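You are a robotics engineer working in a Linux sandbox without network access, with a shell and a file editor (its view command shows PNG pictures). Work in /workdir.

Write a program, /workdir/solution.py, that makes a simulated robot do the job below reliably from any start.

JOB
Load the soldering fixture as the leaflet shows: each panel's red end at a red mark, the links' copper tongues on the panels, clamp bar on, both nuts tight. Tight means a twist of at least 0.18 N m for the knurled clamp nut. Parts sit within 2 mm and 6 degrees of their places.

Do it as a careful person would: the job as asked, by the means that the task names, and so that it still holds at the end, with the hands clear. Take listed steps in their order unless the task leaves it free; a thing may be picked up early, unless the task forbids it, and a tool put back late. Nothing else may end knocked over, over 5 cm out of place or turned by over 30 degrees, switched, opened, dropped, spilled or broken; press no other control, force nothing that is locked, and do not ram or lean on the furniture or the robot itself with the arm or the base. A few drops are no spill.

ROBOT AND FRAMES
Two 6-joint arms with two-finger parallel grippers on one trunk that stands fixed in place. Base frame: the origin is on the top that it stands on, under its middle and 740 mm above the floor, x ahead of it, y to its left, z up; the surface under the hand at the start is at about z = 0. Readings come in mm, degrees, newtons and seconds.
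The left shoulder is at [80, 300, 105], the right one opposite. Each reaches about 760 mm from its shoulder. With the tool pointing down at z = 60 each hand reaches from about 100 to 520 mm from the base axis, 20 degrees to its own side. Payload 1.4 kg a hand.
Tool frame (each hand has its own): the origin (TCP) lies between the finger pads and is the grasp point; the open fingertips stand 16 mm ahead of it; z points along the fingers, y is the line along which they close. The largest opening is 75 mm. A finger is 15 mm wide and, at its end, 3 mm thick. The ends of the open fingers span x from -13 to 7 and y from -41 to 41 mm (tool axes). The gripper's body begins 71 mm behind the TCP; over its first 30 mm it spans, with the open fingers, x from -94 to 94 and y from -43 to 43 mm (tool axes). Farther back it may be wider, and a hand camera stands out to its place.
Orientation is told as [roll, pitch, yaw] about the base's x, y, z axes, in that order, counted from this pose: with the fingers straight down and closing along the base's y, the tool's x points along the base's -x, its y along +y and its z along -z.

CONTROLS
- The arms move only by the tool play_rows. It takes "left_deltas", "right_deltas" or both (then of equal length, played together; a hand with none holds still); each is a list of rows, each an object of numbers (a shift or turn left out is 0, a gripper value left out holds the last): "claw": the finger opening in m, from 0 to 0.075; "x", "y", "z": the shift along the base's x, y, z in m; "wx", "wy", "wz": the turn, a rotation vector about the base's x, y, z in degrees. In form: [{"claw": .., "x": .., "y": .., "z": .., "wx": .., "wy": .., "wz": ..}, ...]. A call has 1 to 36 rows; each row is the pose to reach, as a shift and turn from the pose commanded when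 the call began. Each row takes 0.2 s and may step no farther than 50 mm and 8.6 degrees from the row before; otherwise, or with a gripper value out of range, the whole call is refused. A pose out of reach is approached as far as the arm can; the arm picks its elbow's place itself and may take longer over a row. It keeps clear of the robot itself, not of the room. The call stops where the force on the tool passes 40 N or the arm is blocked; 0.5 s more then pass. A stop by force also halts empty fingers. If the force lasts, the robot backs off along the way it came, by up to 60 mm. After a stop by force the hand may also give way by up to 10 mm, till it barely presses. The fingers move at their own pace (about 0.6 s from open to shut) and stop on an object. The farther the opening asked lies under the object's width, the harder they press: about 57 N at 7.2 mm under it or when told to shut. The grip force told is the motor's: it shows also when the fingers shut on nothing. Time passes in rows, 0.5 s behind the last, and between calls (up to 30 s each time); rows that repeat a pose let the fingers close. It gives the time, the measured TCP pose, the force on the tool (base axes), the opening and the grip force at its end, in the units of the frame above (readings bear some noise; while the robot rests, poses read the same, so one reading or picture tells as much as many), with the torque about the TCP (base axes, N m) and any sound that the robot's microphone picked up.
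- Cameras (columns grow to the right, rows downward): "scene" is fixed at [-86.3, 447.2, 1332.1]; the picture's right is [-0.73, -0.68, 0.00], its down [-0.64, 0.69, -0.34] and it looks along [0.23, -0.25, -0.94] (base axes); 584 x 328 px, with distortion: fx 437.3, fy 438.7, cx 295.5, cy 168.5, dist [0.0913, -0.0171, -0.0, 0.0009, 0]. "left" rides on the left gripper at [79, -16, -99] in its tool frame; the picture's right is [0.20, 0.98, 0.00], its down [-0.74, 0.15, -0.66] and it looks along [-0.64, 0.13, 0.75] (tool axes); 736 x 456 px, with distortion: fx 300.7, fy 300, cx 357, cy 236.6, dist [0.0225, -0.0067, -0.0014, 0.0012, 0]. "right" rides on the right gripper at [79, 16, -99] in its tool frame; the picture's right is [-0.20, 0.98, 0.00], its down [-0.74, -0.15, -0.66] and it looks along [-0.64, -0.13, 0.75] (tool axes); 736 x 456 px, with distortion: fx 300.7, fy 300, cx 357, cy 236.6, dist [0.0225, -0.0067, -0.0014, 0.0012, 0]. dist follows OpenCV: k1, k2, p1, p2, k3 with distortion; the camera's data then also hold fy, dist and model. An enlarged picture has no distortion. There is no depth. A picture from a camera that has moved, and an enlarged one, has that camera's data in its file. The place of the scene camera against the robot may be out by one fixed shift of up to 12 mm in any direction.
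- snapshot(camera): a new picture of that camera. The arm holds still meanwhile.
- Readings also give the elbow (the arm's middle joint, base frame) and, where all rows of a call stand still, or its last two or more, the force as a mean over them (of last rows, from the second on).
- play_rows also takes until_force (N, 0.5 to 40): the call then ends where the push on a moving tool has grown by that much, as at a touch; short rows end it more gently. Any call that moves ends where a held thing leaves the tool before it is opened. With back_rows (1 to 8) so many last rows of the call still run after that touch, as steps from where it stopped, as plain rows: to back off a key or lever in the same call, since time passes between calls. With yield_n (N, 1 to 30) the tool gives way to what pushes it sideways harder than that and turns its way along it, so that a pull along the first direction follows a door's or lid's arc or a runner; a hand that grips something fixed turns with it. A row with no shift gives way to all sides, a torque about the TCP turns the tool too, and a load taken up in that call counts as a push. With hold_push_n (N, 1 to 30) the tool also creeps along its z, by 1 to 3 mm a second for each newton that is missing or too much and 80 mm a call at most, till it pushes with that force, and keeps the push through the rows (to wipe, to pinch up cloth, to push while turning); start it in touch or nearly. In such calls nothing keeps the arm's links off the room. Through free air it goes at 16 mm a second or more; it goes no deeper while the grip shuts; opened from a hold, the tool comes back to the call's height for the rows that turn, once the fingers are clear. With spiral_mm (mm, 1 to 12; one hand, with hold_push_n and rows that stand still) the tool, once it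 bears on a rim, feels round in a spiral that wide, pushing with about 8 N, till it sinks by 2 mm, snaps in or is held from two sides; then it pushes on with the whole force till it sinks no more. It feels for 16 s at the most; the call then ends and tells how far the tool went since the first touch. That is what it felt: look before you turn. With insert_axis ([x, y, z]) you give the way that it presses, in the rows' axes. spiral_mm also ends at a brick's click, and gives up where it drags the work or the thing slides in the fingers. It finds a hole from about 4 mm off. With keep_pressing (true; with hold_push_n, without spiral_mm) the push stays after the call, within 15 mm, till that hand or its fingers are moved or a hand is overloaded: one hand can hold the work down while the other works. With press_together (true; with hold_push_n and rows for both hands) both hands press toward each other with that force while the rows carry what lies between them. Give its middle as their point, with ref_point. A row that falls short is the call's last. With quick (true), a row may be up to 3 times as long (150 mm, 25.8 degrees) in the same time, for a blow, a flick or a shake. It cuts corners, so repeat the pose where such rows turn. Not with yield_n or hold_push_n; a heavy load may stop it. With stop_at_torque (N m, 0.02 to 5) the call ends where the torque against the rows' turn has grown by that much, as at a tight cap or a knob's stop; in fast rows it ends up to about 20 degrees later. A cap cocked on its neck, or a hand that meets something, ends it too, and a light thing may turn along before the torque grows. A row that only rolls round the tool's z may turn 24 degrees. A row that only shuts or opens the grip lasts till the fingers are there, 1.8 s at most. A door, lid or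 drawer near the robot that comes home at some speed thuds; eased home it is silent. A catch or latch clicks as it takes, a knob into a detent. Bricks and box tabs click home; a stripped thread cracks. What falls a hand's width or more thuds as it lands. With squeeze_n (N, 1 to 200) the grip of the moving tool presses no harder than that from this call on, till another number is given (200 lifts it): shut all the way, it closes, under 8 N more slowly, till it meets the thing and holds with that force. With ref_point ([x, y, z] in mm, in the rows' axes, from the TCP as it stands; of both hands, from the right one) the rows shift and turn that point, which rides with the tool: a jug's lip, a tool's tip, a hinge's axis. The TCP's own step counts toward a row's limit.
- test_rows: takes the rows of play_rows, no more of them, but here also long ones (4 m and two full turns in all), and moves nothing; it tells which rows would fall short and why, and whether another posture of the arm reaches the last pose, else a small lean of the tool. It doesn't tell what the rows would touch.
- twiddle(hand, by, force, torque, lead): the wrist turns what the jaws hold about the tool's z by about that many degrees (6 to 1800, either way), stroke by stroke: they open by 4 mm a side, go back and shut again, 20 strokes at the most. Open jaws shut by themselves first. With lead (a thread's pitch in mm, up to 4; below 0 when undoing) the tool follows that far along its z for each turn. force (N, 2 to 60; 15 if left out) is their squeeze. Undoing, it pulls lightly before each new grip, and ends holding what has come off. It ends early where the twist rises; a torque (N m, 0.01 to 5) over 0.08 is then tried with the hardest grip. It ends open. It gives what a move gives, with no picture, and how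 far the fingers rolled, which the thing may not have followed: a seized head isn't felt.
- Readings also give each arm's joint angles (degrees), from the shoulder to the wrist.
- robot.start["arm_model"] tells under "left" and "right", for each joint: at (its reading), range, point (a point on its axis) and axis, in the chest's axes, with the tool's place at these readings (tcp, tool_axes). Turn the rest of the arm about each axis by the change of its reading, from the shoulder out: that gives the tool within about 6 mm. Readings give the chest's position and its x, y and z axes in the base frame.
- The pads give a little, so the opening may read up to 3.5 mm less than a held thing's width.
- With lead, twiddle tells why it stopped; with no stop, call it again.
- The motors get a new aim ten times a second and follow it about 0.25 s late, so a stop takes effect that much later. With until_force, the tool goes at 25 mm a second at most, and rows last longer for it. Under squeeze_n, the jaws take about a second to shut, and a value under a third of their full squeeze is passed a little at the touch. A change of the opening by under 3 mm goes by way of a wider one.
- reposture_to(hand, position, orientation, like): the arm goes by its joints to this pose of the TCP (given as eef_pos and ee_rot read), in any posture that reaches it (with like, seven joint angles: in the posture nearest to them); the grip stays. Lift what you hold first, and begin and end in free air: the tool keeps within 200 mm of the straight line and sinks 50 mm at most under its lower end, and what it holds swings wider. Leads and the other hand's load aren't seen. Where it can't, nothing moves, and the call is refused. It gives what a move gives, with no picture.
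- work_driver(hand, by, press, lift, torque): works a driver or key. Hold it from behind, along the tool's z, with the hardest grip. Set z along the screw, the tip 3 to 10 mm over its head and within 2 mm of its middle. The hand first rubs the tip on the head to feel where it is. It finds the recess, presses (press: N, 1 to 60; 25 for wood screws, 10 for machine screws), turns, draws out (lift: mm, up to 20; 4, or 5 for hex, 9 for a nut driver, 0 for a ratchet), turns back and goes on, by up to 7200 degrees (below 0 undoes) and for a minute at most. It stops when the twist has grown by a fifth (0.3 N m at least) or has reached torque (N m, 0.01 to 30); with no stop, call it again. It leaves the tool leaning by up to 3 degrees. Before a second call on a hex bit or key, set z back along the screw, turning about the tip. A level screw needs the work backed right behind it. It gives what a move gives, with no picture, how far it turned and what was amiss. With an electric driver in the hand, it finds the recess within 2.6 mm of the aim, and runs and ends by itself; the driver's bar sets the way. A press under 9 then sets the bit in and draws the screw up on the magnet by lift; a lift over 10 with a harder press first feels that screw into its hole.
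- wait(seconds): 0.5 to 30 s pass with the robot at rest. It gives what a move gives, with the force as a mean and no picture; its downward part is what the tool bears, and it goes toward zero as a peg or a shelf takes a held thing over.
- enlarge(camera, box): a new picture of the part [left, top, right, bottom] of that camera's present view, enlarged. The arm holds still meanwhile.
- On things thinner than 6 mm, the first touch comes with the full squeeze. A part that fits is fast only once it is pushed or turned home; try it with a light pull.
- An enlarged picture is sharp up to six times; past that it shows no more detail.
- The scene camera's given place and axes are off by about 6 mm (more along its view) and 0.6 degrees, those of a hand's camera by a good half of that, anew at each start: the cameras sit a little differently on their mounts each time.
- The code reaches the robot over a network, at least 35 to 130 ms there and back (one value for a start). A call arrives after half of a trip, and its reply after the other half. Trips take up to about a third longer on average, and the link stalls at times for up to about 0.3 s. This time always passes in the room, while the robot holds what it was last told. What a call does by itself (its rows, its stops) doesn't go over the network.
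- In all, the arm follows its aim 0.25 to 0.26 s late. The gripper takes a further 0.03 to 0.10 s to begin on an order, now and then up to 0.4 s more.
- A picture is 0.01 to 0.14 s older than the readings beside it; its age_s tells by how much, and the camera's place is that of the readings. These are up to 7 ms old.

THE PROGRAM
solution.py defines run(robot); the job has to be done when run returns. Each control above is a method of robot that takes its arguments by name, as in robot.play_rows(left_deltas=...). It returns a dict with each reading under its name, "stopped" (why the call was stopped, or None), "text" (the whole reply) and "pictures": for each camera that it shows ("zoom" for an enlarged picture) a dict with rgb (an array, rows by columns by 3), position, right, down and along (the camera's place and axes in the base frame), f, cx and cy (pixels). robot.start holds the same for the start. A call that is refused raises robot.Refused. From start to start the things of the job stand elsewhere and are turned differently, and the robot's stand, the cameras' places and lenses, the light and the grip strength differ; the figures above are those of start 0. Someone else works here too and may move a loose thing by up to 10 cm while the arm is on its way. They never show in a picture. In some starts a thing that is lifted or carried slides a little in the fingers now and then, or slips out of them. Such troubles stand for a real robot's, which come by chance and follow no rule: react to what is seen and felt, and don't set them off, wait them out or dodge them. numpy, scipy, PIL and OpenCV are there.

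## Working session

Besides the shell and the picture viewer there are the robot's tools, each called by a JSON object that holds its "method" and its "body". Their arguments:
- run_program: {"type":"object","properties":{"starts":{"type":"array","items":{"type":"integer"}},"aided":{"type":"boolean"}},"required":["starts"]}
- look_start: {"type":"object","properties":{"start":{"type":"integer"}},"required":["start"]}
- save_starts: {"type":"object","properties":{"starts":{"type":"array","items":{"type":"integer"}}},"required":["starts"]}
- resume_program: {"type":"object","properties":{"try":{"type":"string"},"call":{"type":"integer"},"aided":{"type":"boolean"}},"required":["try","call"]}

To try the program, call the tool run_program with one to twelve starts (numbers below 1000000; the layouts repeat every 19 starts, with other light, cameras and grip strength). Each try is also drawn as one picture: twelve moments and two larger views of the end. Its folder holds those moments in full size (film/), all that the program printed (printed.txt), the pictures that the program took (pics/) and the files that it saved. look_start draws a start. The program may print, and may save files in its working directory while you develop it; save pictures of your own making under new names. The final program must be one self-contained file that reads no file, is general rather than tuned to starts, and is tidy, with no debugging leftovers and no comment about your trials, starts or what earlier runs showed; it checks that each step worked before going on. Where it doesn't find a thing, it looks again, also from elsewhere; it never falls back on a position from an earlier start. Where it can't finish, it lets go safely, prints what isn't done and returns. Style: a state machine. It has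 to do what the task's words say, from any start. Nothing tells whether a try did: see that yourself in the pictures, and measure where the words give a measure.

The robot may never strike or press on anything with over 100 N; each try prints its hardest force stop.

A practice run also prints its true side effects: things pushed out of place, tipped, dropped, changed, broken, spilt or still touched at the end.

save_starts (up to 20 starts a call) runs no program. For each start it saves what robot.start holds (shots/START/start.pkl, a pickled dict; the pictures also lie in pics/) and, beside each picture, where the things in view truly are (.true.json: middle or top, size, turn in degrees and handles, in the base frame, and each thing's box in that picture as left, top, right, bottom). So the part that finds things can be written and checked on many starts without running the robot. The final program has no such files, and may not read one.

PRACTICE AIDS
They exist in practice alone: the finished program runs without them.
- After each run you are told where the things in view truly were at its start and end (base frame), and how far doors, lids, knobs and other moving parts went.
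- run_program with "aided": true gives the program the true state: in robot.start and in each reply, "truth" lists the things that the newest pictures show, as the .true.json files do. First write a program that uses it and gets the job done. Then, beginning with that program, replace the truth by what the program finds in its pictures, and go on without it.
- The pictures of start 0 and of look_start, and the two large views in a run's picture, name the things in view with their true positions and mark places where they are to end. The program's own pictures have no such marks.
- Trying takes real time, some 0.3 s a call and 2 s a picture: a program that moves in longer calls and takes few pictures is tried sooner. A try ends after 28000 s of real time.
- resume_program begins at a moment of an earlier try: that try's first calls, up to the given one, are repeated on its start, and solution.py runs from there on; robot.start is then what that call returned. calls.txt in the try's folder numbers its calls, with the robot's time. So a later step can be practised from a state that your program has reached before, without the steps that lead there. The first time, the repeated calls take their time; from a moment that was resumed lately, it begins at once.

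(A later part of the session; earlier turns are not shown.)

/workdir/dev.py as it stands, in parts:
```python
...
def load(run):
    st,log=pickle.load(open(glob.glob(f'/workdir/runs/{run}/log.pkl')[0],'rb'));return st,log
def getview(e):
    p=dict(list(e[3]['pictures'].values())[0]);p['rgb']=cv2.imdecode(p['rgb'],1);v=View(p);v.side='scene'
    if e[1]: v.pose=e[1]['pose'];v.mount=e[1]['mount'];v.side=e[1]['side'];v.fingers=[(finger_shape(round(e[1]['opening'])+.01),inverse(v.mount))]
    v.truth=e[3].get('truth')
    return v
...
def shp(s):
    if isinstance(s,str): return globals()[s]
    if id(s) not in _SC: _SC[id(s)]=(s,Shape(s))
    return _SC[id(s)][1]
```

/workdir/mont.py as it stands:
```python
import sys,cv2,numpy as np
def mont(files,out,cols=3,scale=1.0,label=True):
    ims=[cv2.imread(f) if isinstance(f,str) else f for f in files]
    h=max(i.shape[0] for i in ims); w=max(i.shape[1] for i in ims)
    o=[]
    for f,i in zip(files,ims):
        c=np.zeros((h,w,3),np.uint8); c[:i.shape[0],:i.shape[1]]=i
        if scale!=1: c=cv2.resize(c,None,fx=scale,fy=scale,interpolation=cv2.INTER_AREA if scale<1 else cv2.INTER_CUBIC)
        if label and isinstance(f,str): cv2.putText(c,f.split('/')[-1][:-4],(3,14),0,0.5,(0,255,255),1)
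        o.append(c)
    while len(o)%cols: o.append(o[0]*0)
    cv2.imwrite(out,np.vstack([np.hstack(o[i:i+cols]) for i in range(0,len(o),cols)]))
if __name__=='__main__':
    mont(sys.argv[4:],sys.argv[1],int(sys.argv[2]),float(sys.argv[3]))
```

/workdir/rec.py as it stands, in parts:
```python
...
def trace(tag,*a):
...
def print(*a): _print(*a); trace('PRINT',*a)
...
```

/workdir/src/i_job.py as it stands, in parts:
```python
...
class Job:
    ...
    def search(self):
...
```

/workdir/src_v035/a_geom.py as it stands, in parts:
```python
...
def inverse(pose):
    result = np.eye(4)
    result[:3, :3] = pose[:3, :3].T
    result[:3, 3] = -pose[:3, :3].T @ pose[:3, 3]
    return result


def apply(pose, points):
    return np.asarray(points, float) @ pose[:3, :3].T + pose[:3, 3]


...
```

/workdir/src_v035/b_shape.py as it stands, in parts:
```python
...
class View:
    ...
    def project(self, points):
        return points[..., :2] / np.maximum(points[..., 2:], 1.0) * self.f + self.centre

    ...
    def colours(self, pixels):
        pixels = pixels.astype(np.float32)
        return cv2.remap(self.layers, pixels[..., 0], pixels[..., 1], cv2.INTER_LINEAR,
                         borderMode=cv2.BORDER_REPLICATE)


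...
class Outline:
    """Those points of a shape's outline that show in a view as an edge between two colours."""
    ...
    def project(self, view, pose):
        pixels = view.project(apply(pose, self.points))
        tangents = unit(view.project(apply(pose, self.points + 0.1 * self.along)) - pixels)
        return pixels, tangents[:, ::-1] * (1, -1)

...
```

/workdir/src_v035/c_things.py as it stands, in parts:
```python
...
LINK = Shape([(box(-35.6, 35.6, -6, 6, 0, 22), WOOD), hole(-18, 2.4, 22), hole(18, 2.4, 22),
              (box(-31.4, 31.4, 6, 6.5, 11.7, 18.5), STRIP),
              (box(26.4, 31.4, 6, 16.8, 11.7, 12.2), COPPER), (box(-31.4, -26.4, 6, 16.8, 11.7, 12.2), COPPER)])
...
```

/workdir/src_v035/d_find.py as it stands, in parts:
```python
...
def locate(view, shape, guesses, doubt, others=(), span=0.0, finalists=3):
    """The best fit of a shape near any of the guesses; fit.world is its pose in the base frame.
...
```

```bash
cd /workdir && cat show.py && python3 show.py 038_start19 2 1 487 495 499 511 && cat src/b_shape.py
```

```text
# show.py run cols scale [w] n... : views with their fits
from dev import *
a=sys.argv[1:];run,cols,sc=a[0],int(a[1]),float(a[2]);mode=a[3] if not a[3].isdigit() else 'p'
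st,log=load(run+'*');ims=[]
for n in map(int,[x for x in a[3:] if x.isdigit()]):
    e=log[n];v=getview(e);im=draw(v,[],sc)
    for tag,pose,args,vp in e[4]:
        if not args or mode=='r': continue
        sh=shp(args[0])
        if mode=='w': wire(v,sh,pose,sc,im)
        else:
            o=Outline(v,sh,pose,v.fingers+[(shp(s),inverse(vp)@p) for s,p in args[3] if s],5)
            if not len(o): continue
            ed,nr,f=o.search(v,pose,3);px=o.project(v,pose)[0];m=f&(abs(np.sum((ed-px)*nr,1))<1.5)
            for p,k in zip(px,m): cv2.circle(im,tuple(int(round(x)) for x in ((p+.5)*sc-.5)),1,(0,255,0) if k else (255,0,255),-1)
    cv2.putText(im,f'{n} {v.side}',(3,12),0,.45,(0,255,255));ims.append(im)
H=max(i.shape[0] for i in ims);W=max(i.shape[1] for i in ims)
out=np.zeros((H*-(-len(ims)//cols),W*cols,3),np.uint8)
for k,i in enumerate(ims): out[k//cols*H:][:i.shape[0],k%cols*W:][:,:i.shape[1]]=i
cv2.imwrite('view/m.png',out)
# ----------------------------------------------------------------------------------------------
# Shapes: things made of coloured convex solids, and their outlines in a picture.
# ----------------------------------------------------------------------------------------------

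NOTHING, PLATE, DARK, SHADED, RED, BLUE, CELL, WOOD, COPPER, STRIP, HOLE, STEEL, FINGER, PALM, MAT = range(15)


def contrast_table():
    """For two materials: the mix of a view's layers that is larger on the first."""
    table = np.zeros((MAT + 1, MAT + 1, 5), np.float32)
    red, green, blue, greenness, warmth = np.eye(5)
    brightness = 0.4 * (red + green + blue)
    pairs = [
        (RED, (NOTHING, PLATE, DARK, SHADED, CELL, BLUE, STEEL, MAT, WOOD, COPPER, HOLE), red - green),
        (BLUE, (NOTHING, PLATE, DARK, SHADED, MAT, STEEL, WOOD), blue - 0.3 * red - 0.7 * green),
        (BLUE, (CELL,), 1.6 * (green - red)),
        (BLUE, (HOLE,), blue),
        (WOOD, (PLATE, DARK, SHADED, CELL, MAT, STEEL), 1.2 * (red - blue)),
        (WOOD, (NOTHING,), 800 * warmth),
        (WOOD, (HOLE,), brightness),
        (WOOD, (STRIP,), 1.5 * green - 0.9 * red),
        (COPPER, (NOTHING, DARK, SHADED, CELL, MAT), 500 * warmth + 0.3 * brightness),
        (COPPER, (PLATE,), 900 * warmth),
        (COPPER, (WOOD,), red - green),
        (CELL, (DARK, SHADED), 1.2 * (blue - red)),
        (PLATE, (DARK,), brightness),
        (PLATE, (MAT,), -900 * greenness),
        (MAT, (DARK,), brightness),
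        (NOTHING, (DARK, FINGER), brightness),
    ]
    for first, others, mix in pairs:
        for second in others:
            table[first, second] = mix
            table[second, first] = np.negative(mix)
    return table


CONTRAST = contrast_table()


def box(x0, x1, y0, y1, z0, z1):
    return np.array(list(itertools.product((x0, x1), (y0, y1), (z0, z1))), float)


def cylinder(x, y, radius, z0, z1, sides=20):
    angles = np.arange(sides) * 2 * np.pi / sides
    radius *= 1 + (np.pi / sides) ** 2 / 3
    return np.array([(x + radius * np.cos(a), y + radius * np.sin(a), z)
                     for z in (z0, z1) for a in angles])


class Shape:
    """A list of (corners, material) solids, prepared for ray casting and outline finding."""

    def __init__(self, solids):
        self.solids = solids
        self.materials = np.array([material for _, material in solids])
        self.corners = np.vstack([corners for corners, _ in solids])
        planes, first_planes, edges, offset = [], [], [], 0
        for number, (corners, _) in enumerate(solids):
            hull = ConvexHull(corners)
            _, keep, face = np.unique(hull.equations.round(4) + 0.0, axis=0,
                                      return_index=True, return_inverse=True)
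            face = face.ravel() + len(planes)
            for one, neighbours in enumerate(hull.neighbors):
                for other in neighbours:
                    if face[one] < face[other]:
                        ends = np.intersect1d(hull.simplices[one], hull.simplices[other]) + offset
                        edges.append((*ends, face[one], face[other], number))
            first_planes.append(len(planes))
            planes.extend(hull.equations[keep])
            offset += len(corners)
        self.planes, self.first_planes, self.edges = map(np.array, (planes, first_planes, edges))

    def cast(self, pose, rays):
        """Depth and material that the camera's rays meet, with the shape at this pose before it."""
        eye = place_of(inverse(pose))
        slope = (self.planes[:, :3] @ pose[:3, :3].T).astype(np.float32) @ rays.T.astype(np.float32)
        slope[slope == 0] = 1e-9
        depth = -(self.planes[:, :3] @ eye + self.planes[:, 3]).astype(np.float32)[:, None] / slope
        enter = np.maximum.reduceat(np.where(slope < 0, depth, -np.inf), self.first_planes)
        leave = np.minimum.reduceat(np.where(slope > 0, depth, np.inf), self.first_planes)
        enter[(enter >= leave) | (enter <= 0)] = np.inf
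        nearest = enter.min(axis=0)
        return nearest, np.where(np.isfinite(nearest), self.materials[enter.argmin(axis=0)], NOTHING)

    def distance(self, points):
        """Roughly how far the nearest of these points (own frame) is outside the shape."""
        heights = self.planes[:, :3] @ points.T + self.planes[:, 3:]
        return float(np.maximum.reduceat(heights, self.first_planes).min())

    def rim_samples(self, pose, spacing):
        """Points on the solids' silhouettes, as (corner, corner, share of the way, material)."""
        facing = self.planes[:, :3] @ place_of(inverse(pose)) + self.planes[:, 3] > 0
        corners = apply(pose, self.corners)
        edges = self.edges[facing[self.edges[:, 2]] != facing[self.edges[:, 3]]]
        start, end = corners[edges[:, 0]], corners[edges[:, 1]]
        angle = np.linalg.norm(unit(start) - unit(end), axis=1)
        counts = np.minimum(np.floor(angle / spacing + 0.85), 160).astype(int)
        shares = np.concatenate([(np.arange(n) + 0.5) / max(n, 1) for n in counts])
        edges = np.repeat(edges, counts, axis=0)
        return edges[:, 0], edges[:, 1], shares, self.materials[edges[:, 4]]


class View:
    """A picture without distortion, and the camera's pose as the robot reads it."""

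    def __init__(self, picture):
        self.f, self.centre = picture["f"], np.array([picture["cx"], picture["cy"]])
        rgb = np.ascontiguousarray(picture["rgb"])
        if picture.get("dist") is not None:
            lens = np.array([[self.f, 0, self.centre[0]], [0, self.f, self.centre[1]], [0, 0, 1]])
            true_lens = lens.copy()
            true_lens[1, 1] = picture["fy"]
            rgb = cv2.undistort(rgb, true_lens, np.array(picture["dist"], float), None, lens)
        self.rgb = cv2.GaussianBlur(rgb.astype(np.float32), (0, 0), 0.8)
        red, green, blue = np.moveaxis(self.rgb + 10, -1, 0)
        self.layers = np.dstack([self.rgb, green / (red + green + blue), (red - blue) / (red + green + blue + 300)])
        self.size = np.array(rgb.shape[1::-1])
        axes = np.column_stack([picture["right"], picture["down"], picture["along"]])
        self.read_pose = shift(*picture["position"]) @ turn(*rotation_vector(axes))
        self.pose, self.fingers = self.read_pose, []

    def project(self, points):
        return points[..., :2] / np.maximum(points[..., 2:], 1.0) * self.f + self.centre

    def rays(self, pixels):
        flat = (np.asarray(pixels, float) - self.centre) / self.f
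        return np.concatenate([flat, np.ones(flat.shape[:-1] + (1,))], axis=-1)

    def inside(self, pixels, margin=0):
        return np.all((pixels >= margin) & (pixels <= self.size - 1 - margin), axis=-1)

    def area(self, point, zoom):
        """The box to enlarge, so as to see a point of the camera's frame that many times larger."""
        half = self.size / zoom / 2
        middle = np.clip(self.project(point), half, self.size - half)
        return [int(value) for value in (*(middle - half), *(middle + half))]

    def pixels(self, points):
        return self.project(apply(inverse(self.pose), points))

    def ground(self, pixels, height):
        """The points of the base frame at this height that show at these pixels."""
        rays, eye = self.rays(pixels) @ self.pose[:3, :3].T, place_of(self.pose)
        return eye + rays * (height - eye[2]) / np.minimum(rays[..., 2:], -1e-3)

    def paint(self):
        return paint_of(self.rgb)

    def colours(self, pixels):
        pixels = pixels.astype(np.float32)
        return cv2.remap(self.layers, pixels[..., 0], pixels[..., 1], cv2.INTER_LINEAR,
                         borderMode=cv2.BORDER_REPLICATE)


def paint_of(colours):
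    """Names the material of each colour, where the colour alone tells it."""
    rgb = colours[..., :3]
    r, g, b = np.moveaxis(rgb, -1, 0)
    bluish = (b - r > 0.2 * b + 8) & (b > g + 4)
    tests = {
        RED: (r - g > 35) & (g - b < 0.25 * (r - g)),
        WOOD: (r - b > 0.14 * r + 4) & (r > g - 3) & (g - b > 0.55 * (r - b)),
        BLUE: bluish & (g - r > 0.36 * (b - r)),
        CELL: bluish,
        MAT: (g - r > 0.12 * g + 3) & (g - b > 0.04 * g),
        DARK: (r + g + b < 330) & (np.ptp(rgb, axis=-1) < 16),
    }
    return np.select(list(tests.values()), list(tests), NOTHING).astype(np.uint8)


def cast_all(scene, rays):
    depth, material = np.full(len(rays), np.inf), np.full(len(rays), NOTHING)
    for shape, pose in scene:
        new_depth, new_material = shape.cast(pose, rays)
        material = np.where(new_depth < depth, new_material, material)
        depth = np.minimum(depth, new_depth)
    return depth, material


class Outline:
    """Those points of a shape's outline that show in a view as an edge between two colours."""

    def __init__(self, view, shape, pose, others=(), spacing=7.0):
        first, second, shares, own = shape.rim_samples(pose, spacing / view.f)
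        self.along = unit(shape.corners[second] - shape.corners[first])
        self.points = shape.corners[first] + shares[:, None] * (shape.corners[second] - shape.corners[first])
        self.source = np.column_stack([first, second, shares, own])
        pixels, normals = self.project(view, pose)
        shown = view.inside(pixels, 4) & (apply(pose, self.points)[:, 2] > 20) & (own != STEEL)
        self.keep(shown)
        pixels, normals, own = pixels[shown], normals[shown], own[shown]
        self.mix = np.zeros((0, 4), np.float32)
        if not len(pixels):
            return
        probes = np.vstack([pixels + normals * step for step in (0.4, -0.4, 2.5, -2.5)])
        depth, material = cast_all([(shape, pose), *others], view.rays(probes))
        depth, material = depth.reshape(4, -1), material.reshape(4, -1)
        mix = CONTRAST[material[0], material[1]]
        shown = ((depth[:2].max(axis=0) > apply(pose, self.points)[:, 2] - 1.0) & mix.any(axis=1)
                 & (material[0] == material[2]) & (material[1] == material[3])
                 & (material[:2] == own).any(axis=0))
        self.keep(shown)
        self.mix = mix[shown]

    def __len__(self):
        return len(self.points)

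    def keep(self, chosen):
        self.points, self.along, self.source = self.points[chosen], self.along[chosen], self.source[chosen]

    def project(self, view, pose):
        pixels = view.project(apply(pose, self.points))
        tangents = unit(view.project(apply(pose, self.points + 0.1 * self.along)) - pixels)
        return pixels, tangents[:, ::-1] * (1, -1)

    def best_shifts(self, view, pose, shifts, width):
        """Up to three distinct shifts (camera axes) that lay the outline well on edges, and how well."""
        normals = self.project(view, pose)[1] * width
        pixels = view.project(apply(pose, self.points) + shifts[:, None])
        step = np.sum((view.colours(pixels + normals) - view.colours(pixels - normals)) * self.mix, axis=2)
        merits, best = np.tanh(step / 40).mean(axis=1), []
        for i in np.argsort(-merits)[:30]:
            if all(length(shifts[i] - other) > 4 for other, _ in best):
                best.append((shifts[i], merits[i]))
        return best[:3]

    def search(self, view, pose, reach):
        """Looks across the outline for the edges: where they are, their normals, which were found."""
        pixels, normals = self.project(view, pose)
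        steps = np.arange(-reach - 2, reach + 3)
        line = pixels[:, None] + normals[:, None] * steps[:, None]
        side = 1.5 * normals[:, None, ::-1] * (1, -1)
        colours = (view.colours(line - side) + view.colours(line) + view.colours(line + side)) / 3
        profile = np.einsum("nsc,nc->ns", colours, self.mix)
        slope = (profile[:, 2:] - profile[:, :-2]) / 2
        before, peak, after = slope[:, :-2], slope[:, 1:-1], slope[:, 2:]
        nearness = 1 - 0.5 * (steps[2:-2] / reach) ** 2
        merit = np.where((peak >= before) & (peak >= after), peak, 0) * nearness
        best = np.arange(len(merit)), merit.argmax(axis=1)
        bend = np.maximum(2 * peak[best] - before[best] - after[best], 1e-6)
        offset = best[1] - reach + np.clip((after[best] - before[best]) / (2 * bend), -0.5, 0.5)
        return pixels + normals * offset[:, None], normals, merit[best] > 3.0


class Fit:
    """A shape's pose before the camera, adjusted until its outline lies on the picture's edges.

    doubt: how far the guess may be off, as a shift along and a turn about the shape's own axes.
    """

    def __init__(self, view, shape, guess, doubt, others=(), reaches=(14, 8, 4, 3), start=None,
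                 spacing=7.0):
        self.pose = guess if start is None else start
        self.share, self.count, self.merit, self.spread = 0.0, 0, -math.inf, np.array(doubt, float)
        firmness = np.diag(1 / np.square(doubt, dtype=float))
        for reach in reaches:
            outline = Outline(view, shape, self.pose, others, spacing)
            if len(outline) < 6:
                return
            for _ in range(2):
                edges, normals, found = outline.search(view, self.pose, reach)
                for softness in np.geomspace(reach / 2, max(reach / 6, 0.6), 4):
                    self._step(view, outline.points[found], edges[found], normals[found],
                               softness, guess, firmness)
        edges, normals, found = outline.search(view, self.pose, 3)
        misses = np.sum((edges - outline.project(view, self.pose)[0]) * normals, axis=1)
        self.matched = found & (np.abs(misses) < 1.5)
        self.outline, self.count, self.share = outline, int(self.matched.sum()), self.matched.mean()
        surprise = np.sum((difference(inverse(guess) @ self.pose, np.eye(4)) / doubt) ** 2)
        self.merit = self.count - 2.0 * (len(outline) - self.count) - surprise

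    def _step(self, view, points, edges, normals, softness, guess, firmness):
        seen = apply(self.pose, points)
        misses = np.sum((edges - view.project(seen)) * normals, axis=1)
        pull = np.column_stack([normals, -np.sum(normals * seen[:, :2], axis=1) / seen[:, 2]])
        pull = pull * view.f / seen[:, 2:] @ self.pose[:3, :3]
        jacobian = np.hstack([pull, np.radians(np.cross(points, pull))])
        weights = 0.5 / (1 + (misses / softness) ** 2) ** 2
        to_guess = difference(inverse(self.pose) @ guess, np.eye(4))
        covariance = np.linalg.inv(jacobian.T * weights @ jacobian + firmness)
        step = covariance @ (jacobian.T * weights @ misses + firmness @ to_guess)
        self.pose = self.pose @ moved(np.eye(4), step)
        self.spread = np.sqrt(np.diag(covariance))
```

View /workdir/view/m.png

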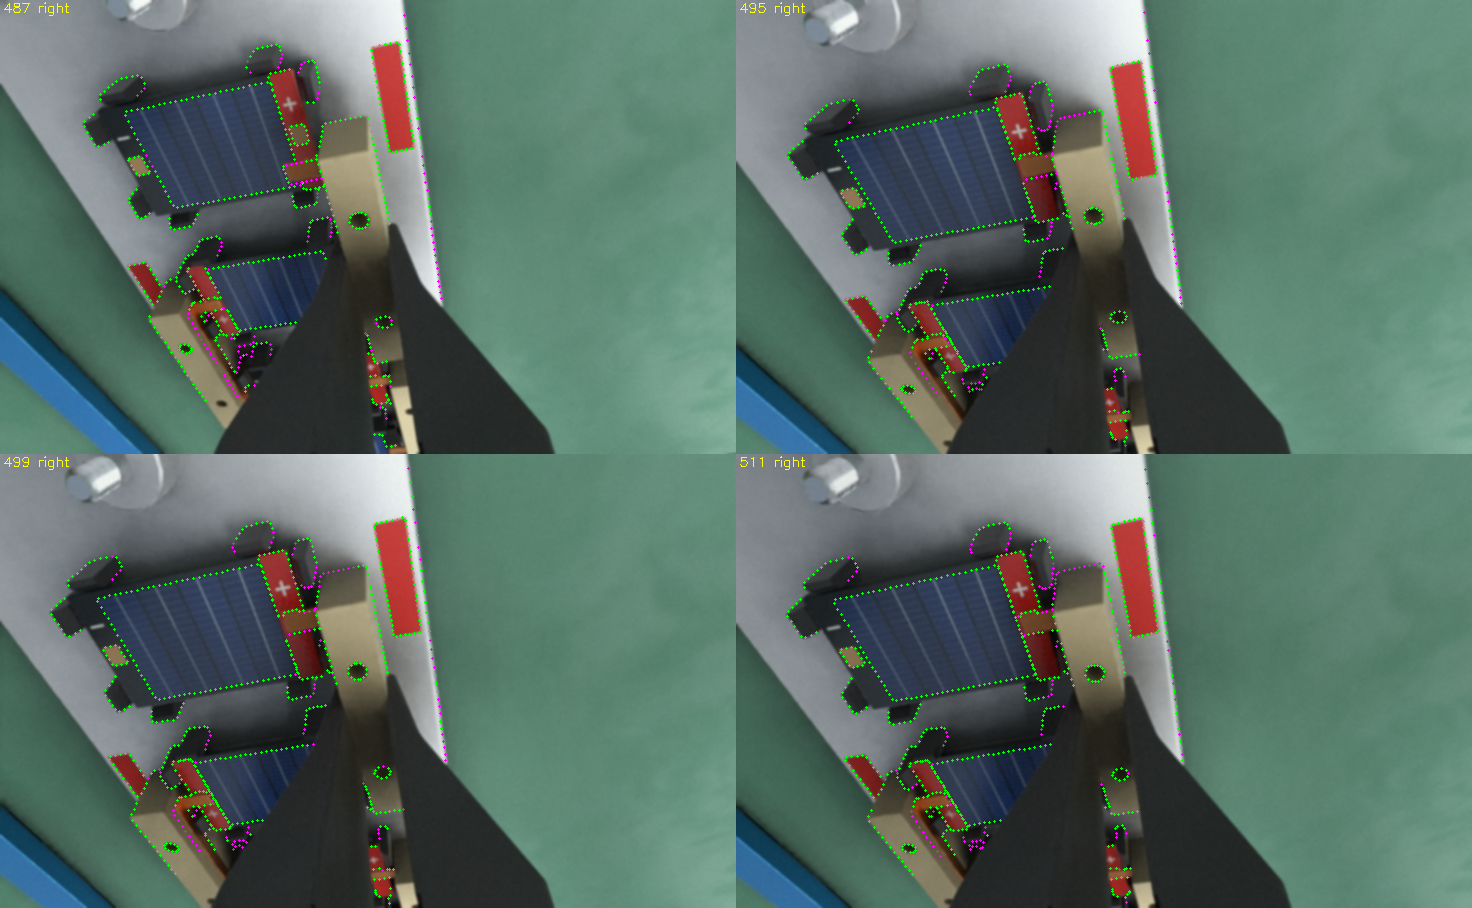

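```bash
cd /workdir && cat > sb.sh <<'E'
#!/bin/bash
# sb.sh run [lines] : what led to each setback
for d in runs/$1*; do echo "== $d"; grep -v "  seen\|^[0-9]* fixture\|  inspect\|calib\|STATE" $d/trace.txt | grep -B${2:-2} "Setback\|no longer\|not found" | cut -c1-170; done
E
chmod +x sb.sh; ./sb.sh 038_start20 6; ./sb.sh 038_start22 6;  ./sb.sh 038_start19 2 | tail -16
```

```text
== runs/038_start20
167 seat [ 0.2 -0.4 1.1 0.1 -0.1 -0.2] 0.50 2 [-3.3 -3.1 6.9]
170 verify v169 (263.2 -248.8 20.0 y0.2 t0.3) sh1.00 n134 m134 d[ 0.1 -0.5 -0.2 -0.1 -0.2 -0.1]
173 unchecked []
197 plan link between panels 1 and 2 right (245.1 -380.3 2.7 y1.2 t0.9)->(302.7 -104.8 12.0 y90.0 t0.0) lean0 True c14
201 approach [-0.5 -3.5 -1. ] right (244.7 -383.7 1.7 y1.8 t0.8)->(302.7 -104.8 12.0 y90.0 t0.0) lean0 True c19
203 pregrasp v202 (249.3 -385.3 2.7 y-1.4 t1.2) sh0.36 n42 m-111 d[ 4.6 -1.8 1. 0.3 0.3 -3.3]
203 PRINT Setback with the link between panels 1 and 2: the part does not lie under the hand as it seemed to.
--
418 held v417 (223.1 -278.0 14.9 y-89.8 t0.2) sh0.90 n60 m46 d[ 0. -0. -0. -0.1 -0. 0. ]
418 seat [ 0.3 0.1 3.3 -0.1 -0.1 -0. ] 0.34 1 [-2.2 -1.1 6. ]
420 held v419 (223.1 -277.9 14.8 y-89.8 t0.2) sh0.90 n60 m46 d[-0. -0. 0. -0. 0. -0.]
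420 seat [ 0.3 0.1 3.4 -0.1 -0. -0. ] 0.29 2 [-1.9 -2.2 10.5]
422 held v421 (222.8 -278.0 15.4 y-89.8 t0.2) sh0.90 n60 m46 d[0. 0. 0. 0. 0. 0.]
422 seat [ 0.3 0.1 3.7 -0.1 -0.1 0. ] 0.31 0 [-1.6 -1.1 -0.1]
423 PRINT Setback with the link between panels 4 and 5: the part does not go into its place.
--
528 seat [ 1.3 -0.9 16.3 -1. -0.3 0.1] 1.78 0 [-4.8 0.4 21.4]
530 held v529 (264.9 -190.4 38.0 y89.9 t0.3) sh1.00 n63 m63 d[ 0. -0.4 -0.3 -0. -0.1 0. ]
531 bar end v530 (264.4 -190.4 38.8 y90.1 t0.4) sh0.96 n68 m61 d[-0.2 0.3 0. 0. -0.1 0. ] [1. 0.1 0.7 0.5 0.4 0.1]
531 seat [ 1. -1.1 16. -0. -0.3 0.1] 1.68 0 [-6.2 0.5 18.3]
533 held v532 (264.9 -190.6 38.1 y89.9 t0.5) sh1.00 n60 m60 d[-0. -0.3 -0.1 -0. -0.1 -0. ]
534 bar end v533 (264.9 -186.5 38.7 y90.1 t0.4) sh0.11 n8 m-126 d[ 4. 0. -0. 0. 0. 0.] [1.3 0.4 0.8 0.5 0.5 0.1]
534 PRINT Setback with the clamp bar: the bar's end is not seen.
== runs/038_start22
301 seat [ 0.4 -0.7 1.1 -3.8 -0.3 -0.1] 0.82 2 [ 1.1 -0.2 4.9]
303 held v302 (302.6 -220.2 20.9 y89.9 t0.6) sh1.00 n71 m71 d[ 0.1 -0. 0.1 -0.1 -0. 0. ]
303 seat [-0.1 -0.7 9.4 -0.6 0.3 0. ] 0.69 0 [-1. 0.4 -0.8]
305 held v304 (302.3 -220.5 11.9 y89.7 t0.3) sh0.96 n66 m60 d[-0.1 0. -0.1 -0.1 0.1 -0.1]
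305 seat [-0.3 -0.1 0. 0. 0.2 0. ] 0.29 1 [0.3 1.2 3.2]
308 verify v307 (300.3 -220.4 11.9 y89.8 t3.7) sh0.88 n74 m52 d[-0.1 1.4 0.1 3.7 0.2 0.1]
308 PRINT Setback with the link between panels 3 and 4: the part did not stay in its place.
--
455 held v454 (221.7 -278.8 22.1 y-89.8 t0.9) sh0.85 n69 m45 d[-0. -0. -0. -0. 0. 0.]
455 seat [ 0.8 2.4 14.4 0.5 -0.3 0.3] 2.66 0 [-1.3 2.4 28.3]
457 held v456 (221.6 -278.8 22.1 y-89.9 t0.9) sh0.84 n68 m42 d[-0. 0. -0. -0. -0.1 -0. ]
457 seat [ 0.7 2.5 14.3 0.4 -0.2 0.3] 2.66 0 [ 1.5 2.8 27. ]
459 held v458 (221.4 -278.6 22.1 y-89.9 t1.0) sh0.84 n68 m42 d[ 0.1 0. 0.1 0. -0.1 0.1]
459 seat [ 0.8 2.5 14.4 0.5 -0.3 0.3] 2.67 0 [ 1.5 1.9 26.4]
460 PRINT Setback with the link between panels 4 and 5: the part does not go into its place.
676 seat [ 0.1 -0.2 3. -0.2 0.1 0.1] 0.24 0 [-1.1 0. -1.5]
677 PRINT Setback with the link between panels 4 and 5: the part does not go into its place.
--
769 seat [-0.3 -0. 0.6 -0. -0.3 0.2] 0.36 2 [ 0.4 -0.1 2. ]
772 verify v771 (224.7 -26.2 12.9 y-89.9 t4.3) sh0.84 n69 m41 d[-0.3 -0.1 -0.2 4.3 -0.5 -0.2]
772 PRINT Setback with the link between panels 4 and 5: the part did not stay in its place.
776 plan link between panels 4 and 5 left (331.4 35.9 6.2 y-87.3 t0.1)->(223.4 -27.3 12.0 y-90.0 t0.0) lean0 True c2
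778 PRINT Setback with the link between panels 4 and 5: the part is not where it was.
--
784 approach [-1.1 2.3 -1.3] right (222.9 -23.9 11.0 y-89.9 t0.9)->(223.4 -27.3 12.0 y-90.0 t0.0) lean14 True c38
786 pregrasp v785 (223.6 -24.4 11.9 y-90.1 t2.8) sh0.53 n60 m-48 d[ 0.4 0.7 0.9 2.2 0.1 -0.2]
786 PRINT Setback with the link between panels 4 and 5: the part does not lie under the hand as it seemed to.
--
835 held v834 (223.1 -27.4 14.5 y-90.2 t0.9) sh0.77 n56 m22 d[ 0. -0. 0. -0. -0. 0.]
835 seat [-0.1 -0.2 2. -0.3 0.5 -0.3] 0.33 2 [2.3 5.6 2.3]
836 PRINT Setback with the link between panels 4 and 5: the part does not go into its place.
```

```bash
cd /workdir && f(){ awk -v a=$2 -v b=$3 '$1>=a && $1<=b' runs/$1/trace.txt | grep "$4" | cut -c1-150; }; f 038_start20 380 423 " seat\|approach"; echo; f 038_start20 505 531 " seat\|approach"; echo; f 038_start22 280 308 " seat\|approach"; echo; f 038_start22 410 460 " seat\|approach"
```

```text
380 approach [-0. 0.7 0.1] right (214.1 -384.4 2.1 y-2.2 t1.4)->(223.9 -278.5 12.0 y-90.0 t0.0) lean0 True c23
388 seat [ 2.4 -1. 20.7 -0. -0.6 0.3] 2.71 0 [1.1 0.2 1.9]
390 seat [ 1. 0.3 14.3 0.2 -0.4 -0. ] 1.08 0 [-0.6 0.1 2.1]
392 seat [-0.8 -0.1 13.5 0.1 0.2 0. ] 0.81 0 [-2.3 0.5 -0.6]
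394 seat [-0.3 -0.6 3.1 0.1 0.2 0.1] 0.71 1 [-0.1 -0.1 6.1]
396 seat [-0.3 -0.5 3.1 0.2 0.2 0.1] 0.65 2 [-1.4 -1.8 12. ]
398 seat [-0.4 -0.6 3.3 -0.4 -0.1 -0.3] 0.80 0 [-1.2 -0.9 -0.9]
400 seat [-0.4 -0.5 3.2 -0.2 -0. 0. ] 0.60 1 [-0.7 1.1 6.2]
402 seat [-0.4 -0.3 3.1 0.4 0.2 0. ] 0.54 2 [-3.3 0.2 9.1]
404 seat [-0.4 0.2 3.5 0.5 0.2 0.1] 0.50 0 [-1.8 -0.2 -2.5]
406 seat [ 0.1 0. 3.3 0.2 -0. -0.1] 0.10 1 [-2.9 -0.3 3.9]
408 seat [ 0. -0. 3.4 -0.2 0.1 -0.1] 0.04 2 [-3.1 -1.9 9.9]
410 seat [-0.2 -0. 4.1 -0.5 -0. 0. ] 0.22 0 [-1.3 1.1 0.6]
412 seat [-0.3 0.2 3.4 -0.2 0. 0.1] 0.34 1 [ 1.9 -0.5 5. ]
414 seat [-0.3 0.2 3.3 0.3 0.1 0.1] 0.38 2 [-1.4 -1.2 9.8]
416 seat [ 0.3 0.2 3.9 0.4 -0.1 0.1] 0.38 0 [-1.1 0.3 -0.5]
418 seat [ 0.3 0.1 3.3 -0.1 -0.1 -0. ] 0.34 1 [-2.2 -1.1 6. ]
420 seat [ 0.3 0.1 3.4 -0.1 -0. -0. ] 0.29 2 [-1.9 -2.2 10.5]
422 seat [ 0.3 0.1 3.7 -0.1 -0.1 0. ] 0.31 0 [-1.6 -1.1 -0.1]

510 seat [ 2.8 -3.3 28.4 -0.2 -0.6 0.4] 5.44 0 [ 1. -0.6 -1.7]
513 seat [-1.3 1.3 21.3 -0.1 0.1 -0.1] 2.07 0 [ 0.5 1.3 -1.5]
516 seat [-1.3 1.4 20.2 0.3 0.3 -0. ] 2.02 0 [-2.2 -2.7 -2.4]
519 seat [-0.4 -0.1 20.5 0.1 0.3 -0. ] 0.45 0 [-0.4 -2. -2.9]
522 seat [ 1.1 -0.7 16.2 -0.4 -0.1 0.1] 1.42 1 [ 1.5 1.9 12.3]
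525 seat [ 2.1 -0.7 16.5 -1.4 -0.5 0.1] 2.45 2 [-2. 1.8 26.4]
528 seat [ 1.3 -0.9 16.3 -1. -0.3 0.1] 1.78 0 [-4.8 0.4 21.4]
531 seat [ 1. -1.1 16. -0. -0.3 0.1] 1.68 0 [-6.2 0.5 18.3]

285 seat [-1.4 0.4 24.3 -0.9 1.1 -0.2] 1.51 0 [-1.8 -1.6 0. ]
287 seat [ 1.5 0.3 14.2 0.1 0.3 0. ] 1.53 0 [-0.2 -0.2 1.6]
289 seat [ 0.1 2.2 13.4 5.1 -0.2 -0.1] 2.26 0 [-0.3 0.6 -0.1]
291 seat [-0.8 -0.7 13.5 -3.5 -0.3 -0.1] 1.16 0 [1.6 0. 0.8]
293 seat [ 0. 1.1 13.4 3.5 0.2 0.1] 1.13 0 [-3.7 -2. -1. ]
295 seat [ 0.6 -1.4 15.2 -4. -0.3 0.3] 1.63 0 [4.2 1.1 0.8]
297 seat [ 0.7 0.6 13.4 -0.6 0.1 0.2] 1.01 0 [-3.5 0.7 -1.9]
299 seat [ 0.4 1.1 1.2 4.6 0.2 -0.2] 1.24 1 [0.2 0.4 1.1]
301 seat [ 0.4 -0.7 1.1 -3.8 -0.3 -0.1] 0.82 2 [ 1.1 -0.2 4.9]
303 seat [-0.1 -0.7 9.4 -0.6 0.3 0. ] 0.69 0 [-1. 0.4 -0.8]
305 seat [-0.3 -0.1 0. 0. 0.2 0. ] 0.29 1 [0.3 1.2 3.2]

416 approach [-1.7 -4.2 0.5] right (160.8 -363.2 1.6 y-152.8 t1.6)->(223.0 -277.6 12.0 y-90.1 t0.0) lean0 True c11
425 seat [-2.9 2.8 23. 0.7 4.6 0.1] 4.03 0 [0.4 0.3 2.3]
427 seat [-0.5 1. 15.1 0.2 0.9 0.6] 1.35 0 [0.6 0. 1.9]
429 seat [ 0.3 1. 14.7 0.1 -0.3 0.2] 1.13 0 [ 0. -1.6 2.2]
431 seat [ 0.3 0.9 14.6 0.1 -0.3 0.1] 1.00 0 [0.6 0.1 2.7]
433 seat [ 0.4 1. 14.6 0.6 -0.8 -0.1] 1.06 1 [-0.3 3. 17.6]
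435 seat [ 0.8 1.4 14.4 1.8 -0.7 -0.1] 1.64 2 [-3.2 6.7 32. ]
437 seat [ 0.8 1.6 14.4 0.9 -0.4 -0.1] 1.75 0 [-3.1 5.5 32.1]
439 seat [ 0.7 1.7 14.4 0.3 -0.4 -0.2] 1.92 0 [-3.9 5. 32.5]
441 seat [ 0.8 1.9 14.5 0.3 -0.4 -0.2] 2.12 0 [-4.3 5.6 31.4]
443 seat [ 0.8 2. 14.5 0.5 -0.4 -0.2] 2.23 0 [-1.6 5.1 30. ]
445 seat [ 0.8 2.1 14.5 0.7 -0.3 -0.1] 2.30 0 [-0.9 4.1 30.1]
447 seat [ 0.8 2.2 14.4 0.6 -0.4 0. ] 2.37 0 [-0.8 5.9 29.6]
449 seat [ 0.8 2.3 14.4 0.7 -0.4 0. ] 2.45 0 [-1.8 2.9 29.7]
451 seat [ 0.8 2.4 14.4 0.6 -0.3 0.1] 2.52 0 [-1.5 3.9 28.3]
453 seat [ 0.8 2.4 14.4 0.6 -0.4 0.2] 2.59 0 [-0.3 2.8 29.2]
455 seat [ 0.8 2.4 14.4 0.5 -0.3 0.3] 2.66 0 [-1.3 2.4 28.3]
457 seat [ 0.7 2.5 14.3 0.4 -0.2 0.3] 2.66 0 [ 1.5 2.8 27. ]
459 seat [ 0.8 2.5 14.4 0.5 -0.3 0.3] 2.67 0 [ 1.5 1.9 26.4]
```

```bash
cd /workdir && tail -n +20 dev.py; cat > t2.py <<'E'
from dev import *
st,log=load('038_start19*')
e=log[495];v=getview(e)
for tag,pose,args,vp in e[4]:
    if tag!='held': continue
    o=Outline(v,LINK,pose,v.fingers+[(shp(s),inverse(vp)@p) for s,p in args[3] if s],7)
    ed,nr,f=o.search(v,pose,6);px=o.project(v,pose)[0];ms=np.sum((ed-px)*nr,1)
    for i in range(len(o)):
        if not f[i] or abs(ms[i])>1.3:
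            line=px[i]+nr[i]*np.arange(-6,7,2)[:,None]
            c=v.colours(line[None])[0]
            print(o.points[i].round(1),f[i],round(ms[i],1),(c@o.mix[i]).round(),c[0,:3].round(),c[-1,:3].round())
E
python3 t2.py; awk '$1>=284 && $1<=308' runs/038_start22/trace.txt | grep "held\|fixture" | cut -c1-130
```

```text
    for e in shape.edges:
        if (facing[e[2]] or facing[e[3]]) and min(C[e[0],2],C[e[1],2])>10:
            cv2.line(im,tuple(int(v*16) for v in px[e[0]]),tuple(int(v*16) for v in px[e[1]]),col,1,cv2.LINE_AA,4)
    return im

def param_fit(build,par,views,poses,others=None,fixed=(),iters=(6,4,3,3),doubt=(20,20,20,8,8,8),extra=None,guess=None,pw=0.1):
    names=[k for k in par if k not in fixed];N=len(names);extra=extra or [()]*len(views)
    doubt=np.broadcast_to(np.array(doubt,float),(len(views),6));guess=guess or list(poses);par0=dict(par)
    for reach in iters:
        SH={}
        for ex in set(extra):
            sh=Shape(build(*ex,**par));D=[]
            for k in names:
                q=dict(par);q[k]+=0.01
                D.append((np.vstack([c for c,_ in build(*ex,**q)])-sh.corners)/0.01)
            SH[ex]=sh,np.array(D)
        obs=[]
        for i,v in enumerate(views):
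            sh,D=SH[extra[i]]
            o=Outline(v,sh,poses[i],others[i] if others else (),4.0);e,n,f=o.search(v,poses[i],reach)
            a,b,s=o.source[f,0].astype(int),o.source[f,1].astype(int),o.source[f,2:3]
            obs.append([o.points[f],D[:,a]*(1-s)+D[:,b]*s,e[f],n[f]])
        for soft in np.geomspace(reach/2,max(reach/6,.6),5):
            H=np.zeros((N+6*len(views),)*2);g=np.zeros(len(H));R=[]
            H[range(N),range(N)]+=pw**2;g[:N]+=pw**2*np.array([par0[k]-par[k] for k in names])
            for i,(P,dP,e,n) in enumerate(obs):
                seen=apply(poses[i],P);r=np.sum((e-views[i].project(seen))*n,1);R.append(r)
                pull=np.column_stack([n,-np.sum(n*seen[:,:2],1)/seen[:,2]])*views[i].f/seen[:,2:]@poses[i][:3,:3]
                J=np.hstack([np.einsum('knc,nc->nk',dP,pull),pull,np.radians(np.cross(P,pull))]);w=1/(1+(r/soft)**2)**2
                idx=np.r_[:N,N+6*i:N+6*i+6]
                H[np.ix_(idx,idx)]+=J.T*w@J;g[idx]+=J.T*w@r
                H[idx[N:],idx[N:]]+=1/doubt[i]**2;g[idx[N:]]+=difference(inverse(poses[i])@guess[i],np.eye(4))/doubt[i]**2
            x=np.linalg.solve(H,g)
            for j,k in enumerate(names): par[k]+=x[j]
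            for i in range(len(views)):
                poses[i]=poses[i]@moved(np.eye(4),x[N+6*i:][:6]);obs[i][0]=obs[i][0]+np.tensordot(x[:N],obs[i][1],1)
    R=np.concatenate(R)
    print('med',np.median(abs(R)),len(R),{k:round(float(v),2) for k,v in par.items()})
    return par,poses
from lib0 import rpy2R
def rpose(o,h):
    T=np.eye(4);T[:3,:3]=rpy2R(o[h+'_ee_rot']);T[:3,3]=o[h+'_eef_pos'];return T
def load(run):
    st,log=pickle.load(open(glob.glob(f'/workdir/runs/{run}/log.pkl')[0],'rb'));return st,log
def getview(e):
    p=dict(list(e[3]['pictures'].values())[0]);p['rgb']=cv2.imdecode(p['rgb'],1);v=View(p);v.side='scene'
    if e[1]: v.pose=e[1]['pose'];v.mount=e[1]['mount'];v.side=e[1]['side'];v.fingers=[(finger_shape(round(e[1]['opening'])+.01),inverse(v.mount))]
    v.truth=e[3].get('truth')
    return v
def views(run): 
    out=[]
    for i,e in enumerate(load(run)[1]):
        if e[3]['pictures']: v=getview(e);v.n=i;out.append(v)
    return out
_SC={}
def shp(s):
    if isinstance(s,str): return globals()[s]
    if id(s) not in _SC: _SC[id(s)]=(s,Shape(s))
    return _SC[id(s)][1]
[35.6 -1.   0. ] False 0.0 [ 5.  7. 10. 13. 17. 17. 19.] [91. 91. 87.] [87. 84. 72.]
[35.6  1.   0. ] False 0.3 [ 4.  6.  8. 12. 16. 18. 19.] [83. 83. 79.] [84. 81. 68.]
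[35.6  3.   0. ] False -0.4 [ 5.  6.  8. 12. 15. 16. 17.] [74. 74. 70.] [82. 78. 67.]
[35.6  5.   0. ] False -0.8 [ 4.  5.  6. 11. 13. 15. 15.] [71. 72. 68.] [74. 72. 61.]
[35.6  6.   2.2] False 1.4 [ 1.  2.  4.  7. 11. 14. 15.] [61. 61. 60.] [74. 72. 61.]
[35.6  6.   6.6] False 0.7 [ 2.  3.  5.  8. 14. 18. 20.] [44. 45. 42.] [79. 76. 63.]
[35.6  6.  19.8] True -4.4 [15. 25. 33. 32. 32. 36. 40.] [29. 23. 17.] [121. 114.  88.]
[32.  6. 22.] False 1.0 [11. 10. 12. 16. 21. 24. 23.] [168. 158. 125.] [70. 47. 29.]
[-18.   -2.4  22. ] True 1.5 [-59. -66. -65. -59. -45. -35. -30.] [52. 51. 45.] [30. 27. 18.]
[31.4  8.7 11.7] True -3.8 [  5.  42.  83. 101. 102. 103. 102.] [19. 19. 17.] [97. 63. 37.]
[31.4 10.5 11.7] True -3.7 [46. 64. 87. 92. 89. 87. 87.] [47. 21. 17.] [107.  69.  40.]
[26.4  8.7 12.2] True -1.4 [-95. -86. -57. -18.  -4.  -0.   0.] [93. 62. 38.] [22. 24. 22.]
[26.4 12.3 12.2] True -2.2 [38. 40. 47. 54. 59. 65. 67.] [107.  69.  40.] [95. 28. 28.]
[26.4 14.1 12.2] True 1.6 [39. 40. 44. 48. 55. 61. 62.] [110.  70.  42.] [103.  41.  41.]
[26.4 15.9 12.2] True -2.1 [42. 45. 52. 59. 62. 65. 64.] [117.  74.  47.] [108.  44.  45.]
285 fixture v284 (262.9 -189.3 0.2 y-0.0 t0.6) sh0.96 n376 m342 d[ 0.4 1.6 0.2 0.6 -0.1 0.1]
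285 held v284 (301.9 -220.3 36.1 y89.7 t1.1) sh0.97 n68 m64 d[ 0. -0.2 1.3 -0.6 0.3 0.2]
287 fixture v286 (262.5 -190.5 -0.2 y-0.2 t0.5) sh0.96 n378 m344 d[-0. 0.3 -0.2 0.5 -0. -0.1]
287 held v286 (301.6 -218.4 25.8 y89.8 t0.2) sh1.00 n71 m71 d[-0. 0. 0. 0.1 0. 0. ]
289 fixture v288 (262.7 -190.6 -0.1 y-0.2 t0.5) sh0.96 n379 m345 d[ 0.2 0.2 -0.1 0.5 0. -0.1]
289 held v288 (299.9 -219.9 25.0 y89.7 t5.1) sh0.86 n64 m40 d[-0. 1.8 -0. 4.7 0.1 -0.1]
291 fixture v290 (262.9 -190.0 0.0 y0.0 t0.5) sh0.94 n371 m325 d[ 0.4 0.8 0. 0.5 -0.2 0.1]
291 held v290 (303.1 -220.0 25.4 y89.9 t3.7) sh1.00 n73 m70 d[-0. -1.8 0.1 -4.4 -0.1 0.1]
293 fixture v292 (262.4 -189.9 -0.2 y-0.0 t0.4) sh0.95 n371 m331 d[-0.1 0.9 -0.2 0.4 -0.1 0.1]
293 held v292 (300.7 -219.1 25.1 y90.1 t3.4) sh0.86 n63 m40 d[-0. 1.8 -0.1 4.4 0.2 0. ]
295 fixture v294 (263.8 -190.5 0.2 y-0.1 t0.3) sh0.94 n376 m328 d[ 1.4 0.3 0.2 0.3 0. -0. ]
295 held v294 (304.7 -219.2 27.2 y90.1 t4.0) sh1.00 n72 m69 d[ 0. -1.8 0.2 -4.4 -0.2 0. ]
297 fixture v296 (262.6 -190.8 -0.0 y-0.2 t0.5) sh0.95 n378 m342 d[ 0.1 0. -0. 0.5 -0. -0.1]
297 held v296 (301.3 -219.4 25.2 y90.0 t0.7) sh0.96 n69 m63 d[-0. -0. -0. -0.2 -0. -0. ]
299 fixture v298 (262.7 -190.6 0.3 y-0.2 t0.5) sh0.94 n376 m328 d[ 0.2 0.2 0.3 0.5 -0.1 -0.1]
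299 held v298 (301.0 -219.5 13.3 y89.6 t4.5) sh0.88 n59 m39 d[-0.1 1.8 -0.1 4.6 0.1 -0.1]
301 fixture v300 (263.0 -190.1 -0.2 y-0.1 t0.5) sh0.94 n366 m318 d[ 0.6 0.8 -0.2 0.5 -0.2 0. ]
301 held v300 (303.0 -218.9 12.7 y89.8 t4.0) sh0.96 n65 m56 d[-0. -1.7 0.2 -4.3 0. 0.1]
303 fixture v302 (262.5 -190.8 -0.3 y-0.2 t0.4) sh0.95 n376 m336 d[-0. -0.1 -0.3 0.4 -0. -0.1]
303 held v302 (302.6 -220.2 20.9 y89.9 t0.6) sh1.00 n71 m71 d[ 0.1 -0. 0.1 -0.1 -0. 0. ]
305 fixture v304 (262.9 -190.9 0.1 y-0.3 t0.5) sh0.95 n372 m332 d[ 0.4 -0.2 0.1 0.4 -0.1 -0.2]
305 held v304 (302.3 -220.5 11.9 y89.7 t0.3) sh0.96 n66 m60 d[-0.1 0. -0.1 -0.1 0.1 -0.1]
308 fixture v307 (262.3 -191.0 0.0 y-0.3 t0.4) sh0.91 n396 m316 d[-0.2 -0.3 0. 0.4 0. -0.2]
```

```bash
cd /workdir && cat > t3.py <<'E'
from dev import *
import collections
S=collections.defaultdict(list)
for d in sorted(glob.glob('runs/038*')+glob.glob('runs/022*')):
    st,log=pickle.load(open(d+'/log.pkl','rb'))
    for e in log:
        for tag,pose,args,vp in e[4]:
            if tag=='held' and args:
                h=e[1]['mount']@pose  # part in tool
                mid={'LINK':16,'PANEL':1.5,'BAR':7,'NUT':10}[args[0]]
                S[args[0]].append([apply(h,(0,0,mid))[1],np.degrees(h[1,2]),np.degrees(h[1,0])*(args[0]!='NUT')])
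for k,v in S.items(): print(k,len(v),'y,roll,yaw',np.percentile(v,[2,10,50,90,98],axis=0).T.round(1).tolist())
E
python3 t3.py; python3 - <<'E'
import pickle,glob
for d in sorted(glob.glob('/workdir/runs/022*')):
    st,log=pickle.load(open(d+'/log.pkl','rb'));T={}
    for e in log:
        for t in e[3].get('truth') or []:
            if 'link' in t['name'] and abs(t['centre'][2]-23)<1.1 and e[0]=='snapshot': T[(round(t['centre'][0]/20),round(t['centre'][1]/20))]=(t['centre'],t['tilt'])
    print(d[-11:],list(T.values()))
E
```

```text
PANEL 164 y,roll,yaw [[-0.2, -0.1, 0.1, 0.1, 0.1], [-1.4, -1.2, -0.2, 1.1, 1.6], [-1.0, -0.4, -0.0, 0.2, 0.5]]
LINK 249 y,roll,yaw [[-0.4, -0.0, 0.1, 0.2, 0.4], [-0.9, -0.6, 0.2, 1.3, 1.6], [-0.5, -0.3, 0.0, 0.5, 0.6]]
BAR 44 y,roll,yaw [[-0.7, -0.7, -0.4, 0.1, 0.5], [-0.6, -0.3, 0.1, 0.3, 0.4], [-0.4, -0.3, 0.2, 0.4, 0.5]]
NUT 60 y,roll,yaw [[-0.2, -0.2, 0.1, 0.2, 0.3], [-1.9, -1.5, -0.3, 1.3, 2.5], [0.0, 0.0, -0.0, 0.0, 0.0]]
/022_start0 [([297.0, 147.0, 23.0], 0), ([296.0, 31.0, 23.0], 0), ([228.0, 89.0, 23.0], 0), ([228.0, -27.0, 23.0], 0)]
/022_start1 [([297.0, -103.0, 23.0], 0), ([297.0, -219.0, 23.0], 0), ([228.0, -161.0, 23.0], 0), ([227.0, -277.0, 23.0], 0)]
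/022_start4 [([297.0, 97.0, 23.0], 0), ([296.0, -19.0, 23.0], 0), ([227.0, 39.0, 23.0], 0), ([228.0, -77.0, 23.0], 0)]
/022_start5 [([296.0, -3.0, 23.0], 0)]
```

```bash
cd /workdir && cat > refit.py <<'E'
# refit.py shape tags runs... : fits again what the runs fitted
from dev import *
import collections
shape,tags=sys.argv[1],sys.argv[2].split(',')
exec(os.environ.get('V',''))
for d in sorted(sum([glob.glob('runs/'+r+'*') for r in sys.argv[3:]],[])):
    st,log=pickle.load(open(d+'/log.pkl','rb'));S=collections.defaultdict(list);prev=None;J=[];bad=[]
    for n,e in enumerate(log):
        for tag,pose,args,vp in e[4]:
            t=tag.split()[0]
            if t in tags and args and args[0]==shape:
                if t=='held' and n%3 and len(S[t])>30: continue
                v=getview(e);v.pose=vp;g=args[1];doubt=args[2]
                if t=='held' and len(g)>1: continue
                if t=='held' and shape!='NUT': doubt=(4,.6,2.5,.8,3,.7)
                if t=='verify' and shape=='LINK': doubt=(.5,.5,3,.7,2,1)
                f=locate(v,shp(shape),g,doubt,[(shp(s),p) for s,p in args[3]],*args[4],**args[5])
                S[t].append(f.share)
                if f.share<.8: bad.append((t[0],n))
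    print(d[5:],*['%s %d %s'%(k,len(x),np.percentile(x,[0,20,50]).round(2)) for k,x in S.items()],bad[:6])
E
time python3 refit.py LINK held,verify,pregrasp 038 022_start0 022_start1
V='
for m in (PLATE,STEEL): CONTRAST[WOOD,m]=[0,3,-3,0,0];CONTRAST[m,WOOD]=-CONTRAST[WOOD,m]
for m in (DARK,SHADED,CELL): CONTRAST[WOOD,m]=[0,2.2,-2.2,0,0];CONTRAST[m,WOOD]=-CONTRAST[WOOD,m]
' python3 refit.py LINK held,verify,pregrasp 038 022_start0 022_start1
```

```text
022_start0 pregrasp 5 [0.92 0.94 0.99] held 14 [0.89 0.94 0.99] verify 4 [0.92 0.95 0.97] []
022_start1 pregrasp 4 [0.94 0.95 0.96] held 20 [0.84 0.88 0.96] verify 4 [0.89 0.92 0.95] []
038_start19 pregrasp 11 [0.53 0.87 0.9 ] held 33 [0.74 0.78 0.89] verify 4 [0.8  0.86 0.93] [('h', 497), ('h', 499), ('h', 505), ('h', 513), ('h', 519), ('h', 570)]
038_start20 pregrasp 6 [0.36 0.98 0.99] held 33 [0.85 0.88 0.9 ] verify 4 [0.93 0.94 0.94] [('p', 202)]
038_start21 []
038_start22 pregrasp 6 [0.9  0.98 0.99] held 32 [0.72 0.85 0.96] verify 5 [0.7  0.89 0.94] [('h', 342), ('v', 349)]
022_start0 pregrasp 5 [0.92 0.94 0.99] held 14 [0.9  0.96 0.99] verify 4 [0.97 0.97 0.98] []
022_start1 pregrasp 4 [0.94 0.95 0.96] held 20 [0.84 0.89 0.97] verify 4 [0.88 0.92 0.95] []
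038_start19 pregrasp 11 [0.53 0.87 0.9 ] held 33 [0.74 0.86 0.9 ] verify 4 [0.86 0.89 0.94] [('h', 651), ('h', 653), ('p', 785)]
038_start20 pregrasp 6 [0.36 0.98 0.99] held 33 [0.88 0.9  0.91] verify 4 [0.94 0.95 0.95] [('p', 202)]
038_start21 []
038_start22 pregrasp 6 [0.9  0.98 0.99] held 32 [0.78 0.88 0.97] verify 5 [0.74 0.91 0.97] [('h', 342), ('v', 349)]
real	0m11.384s
user	0m21.360s
sys	0m0.327s
```

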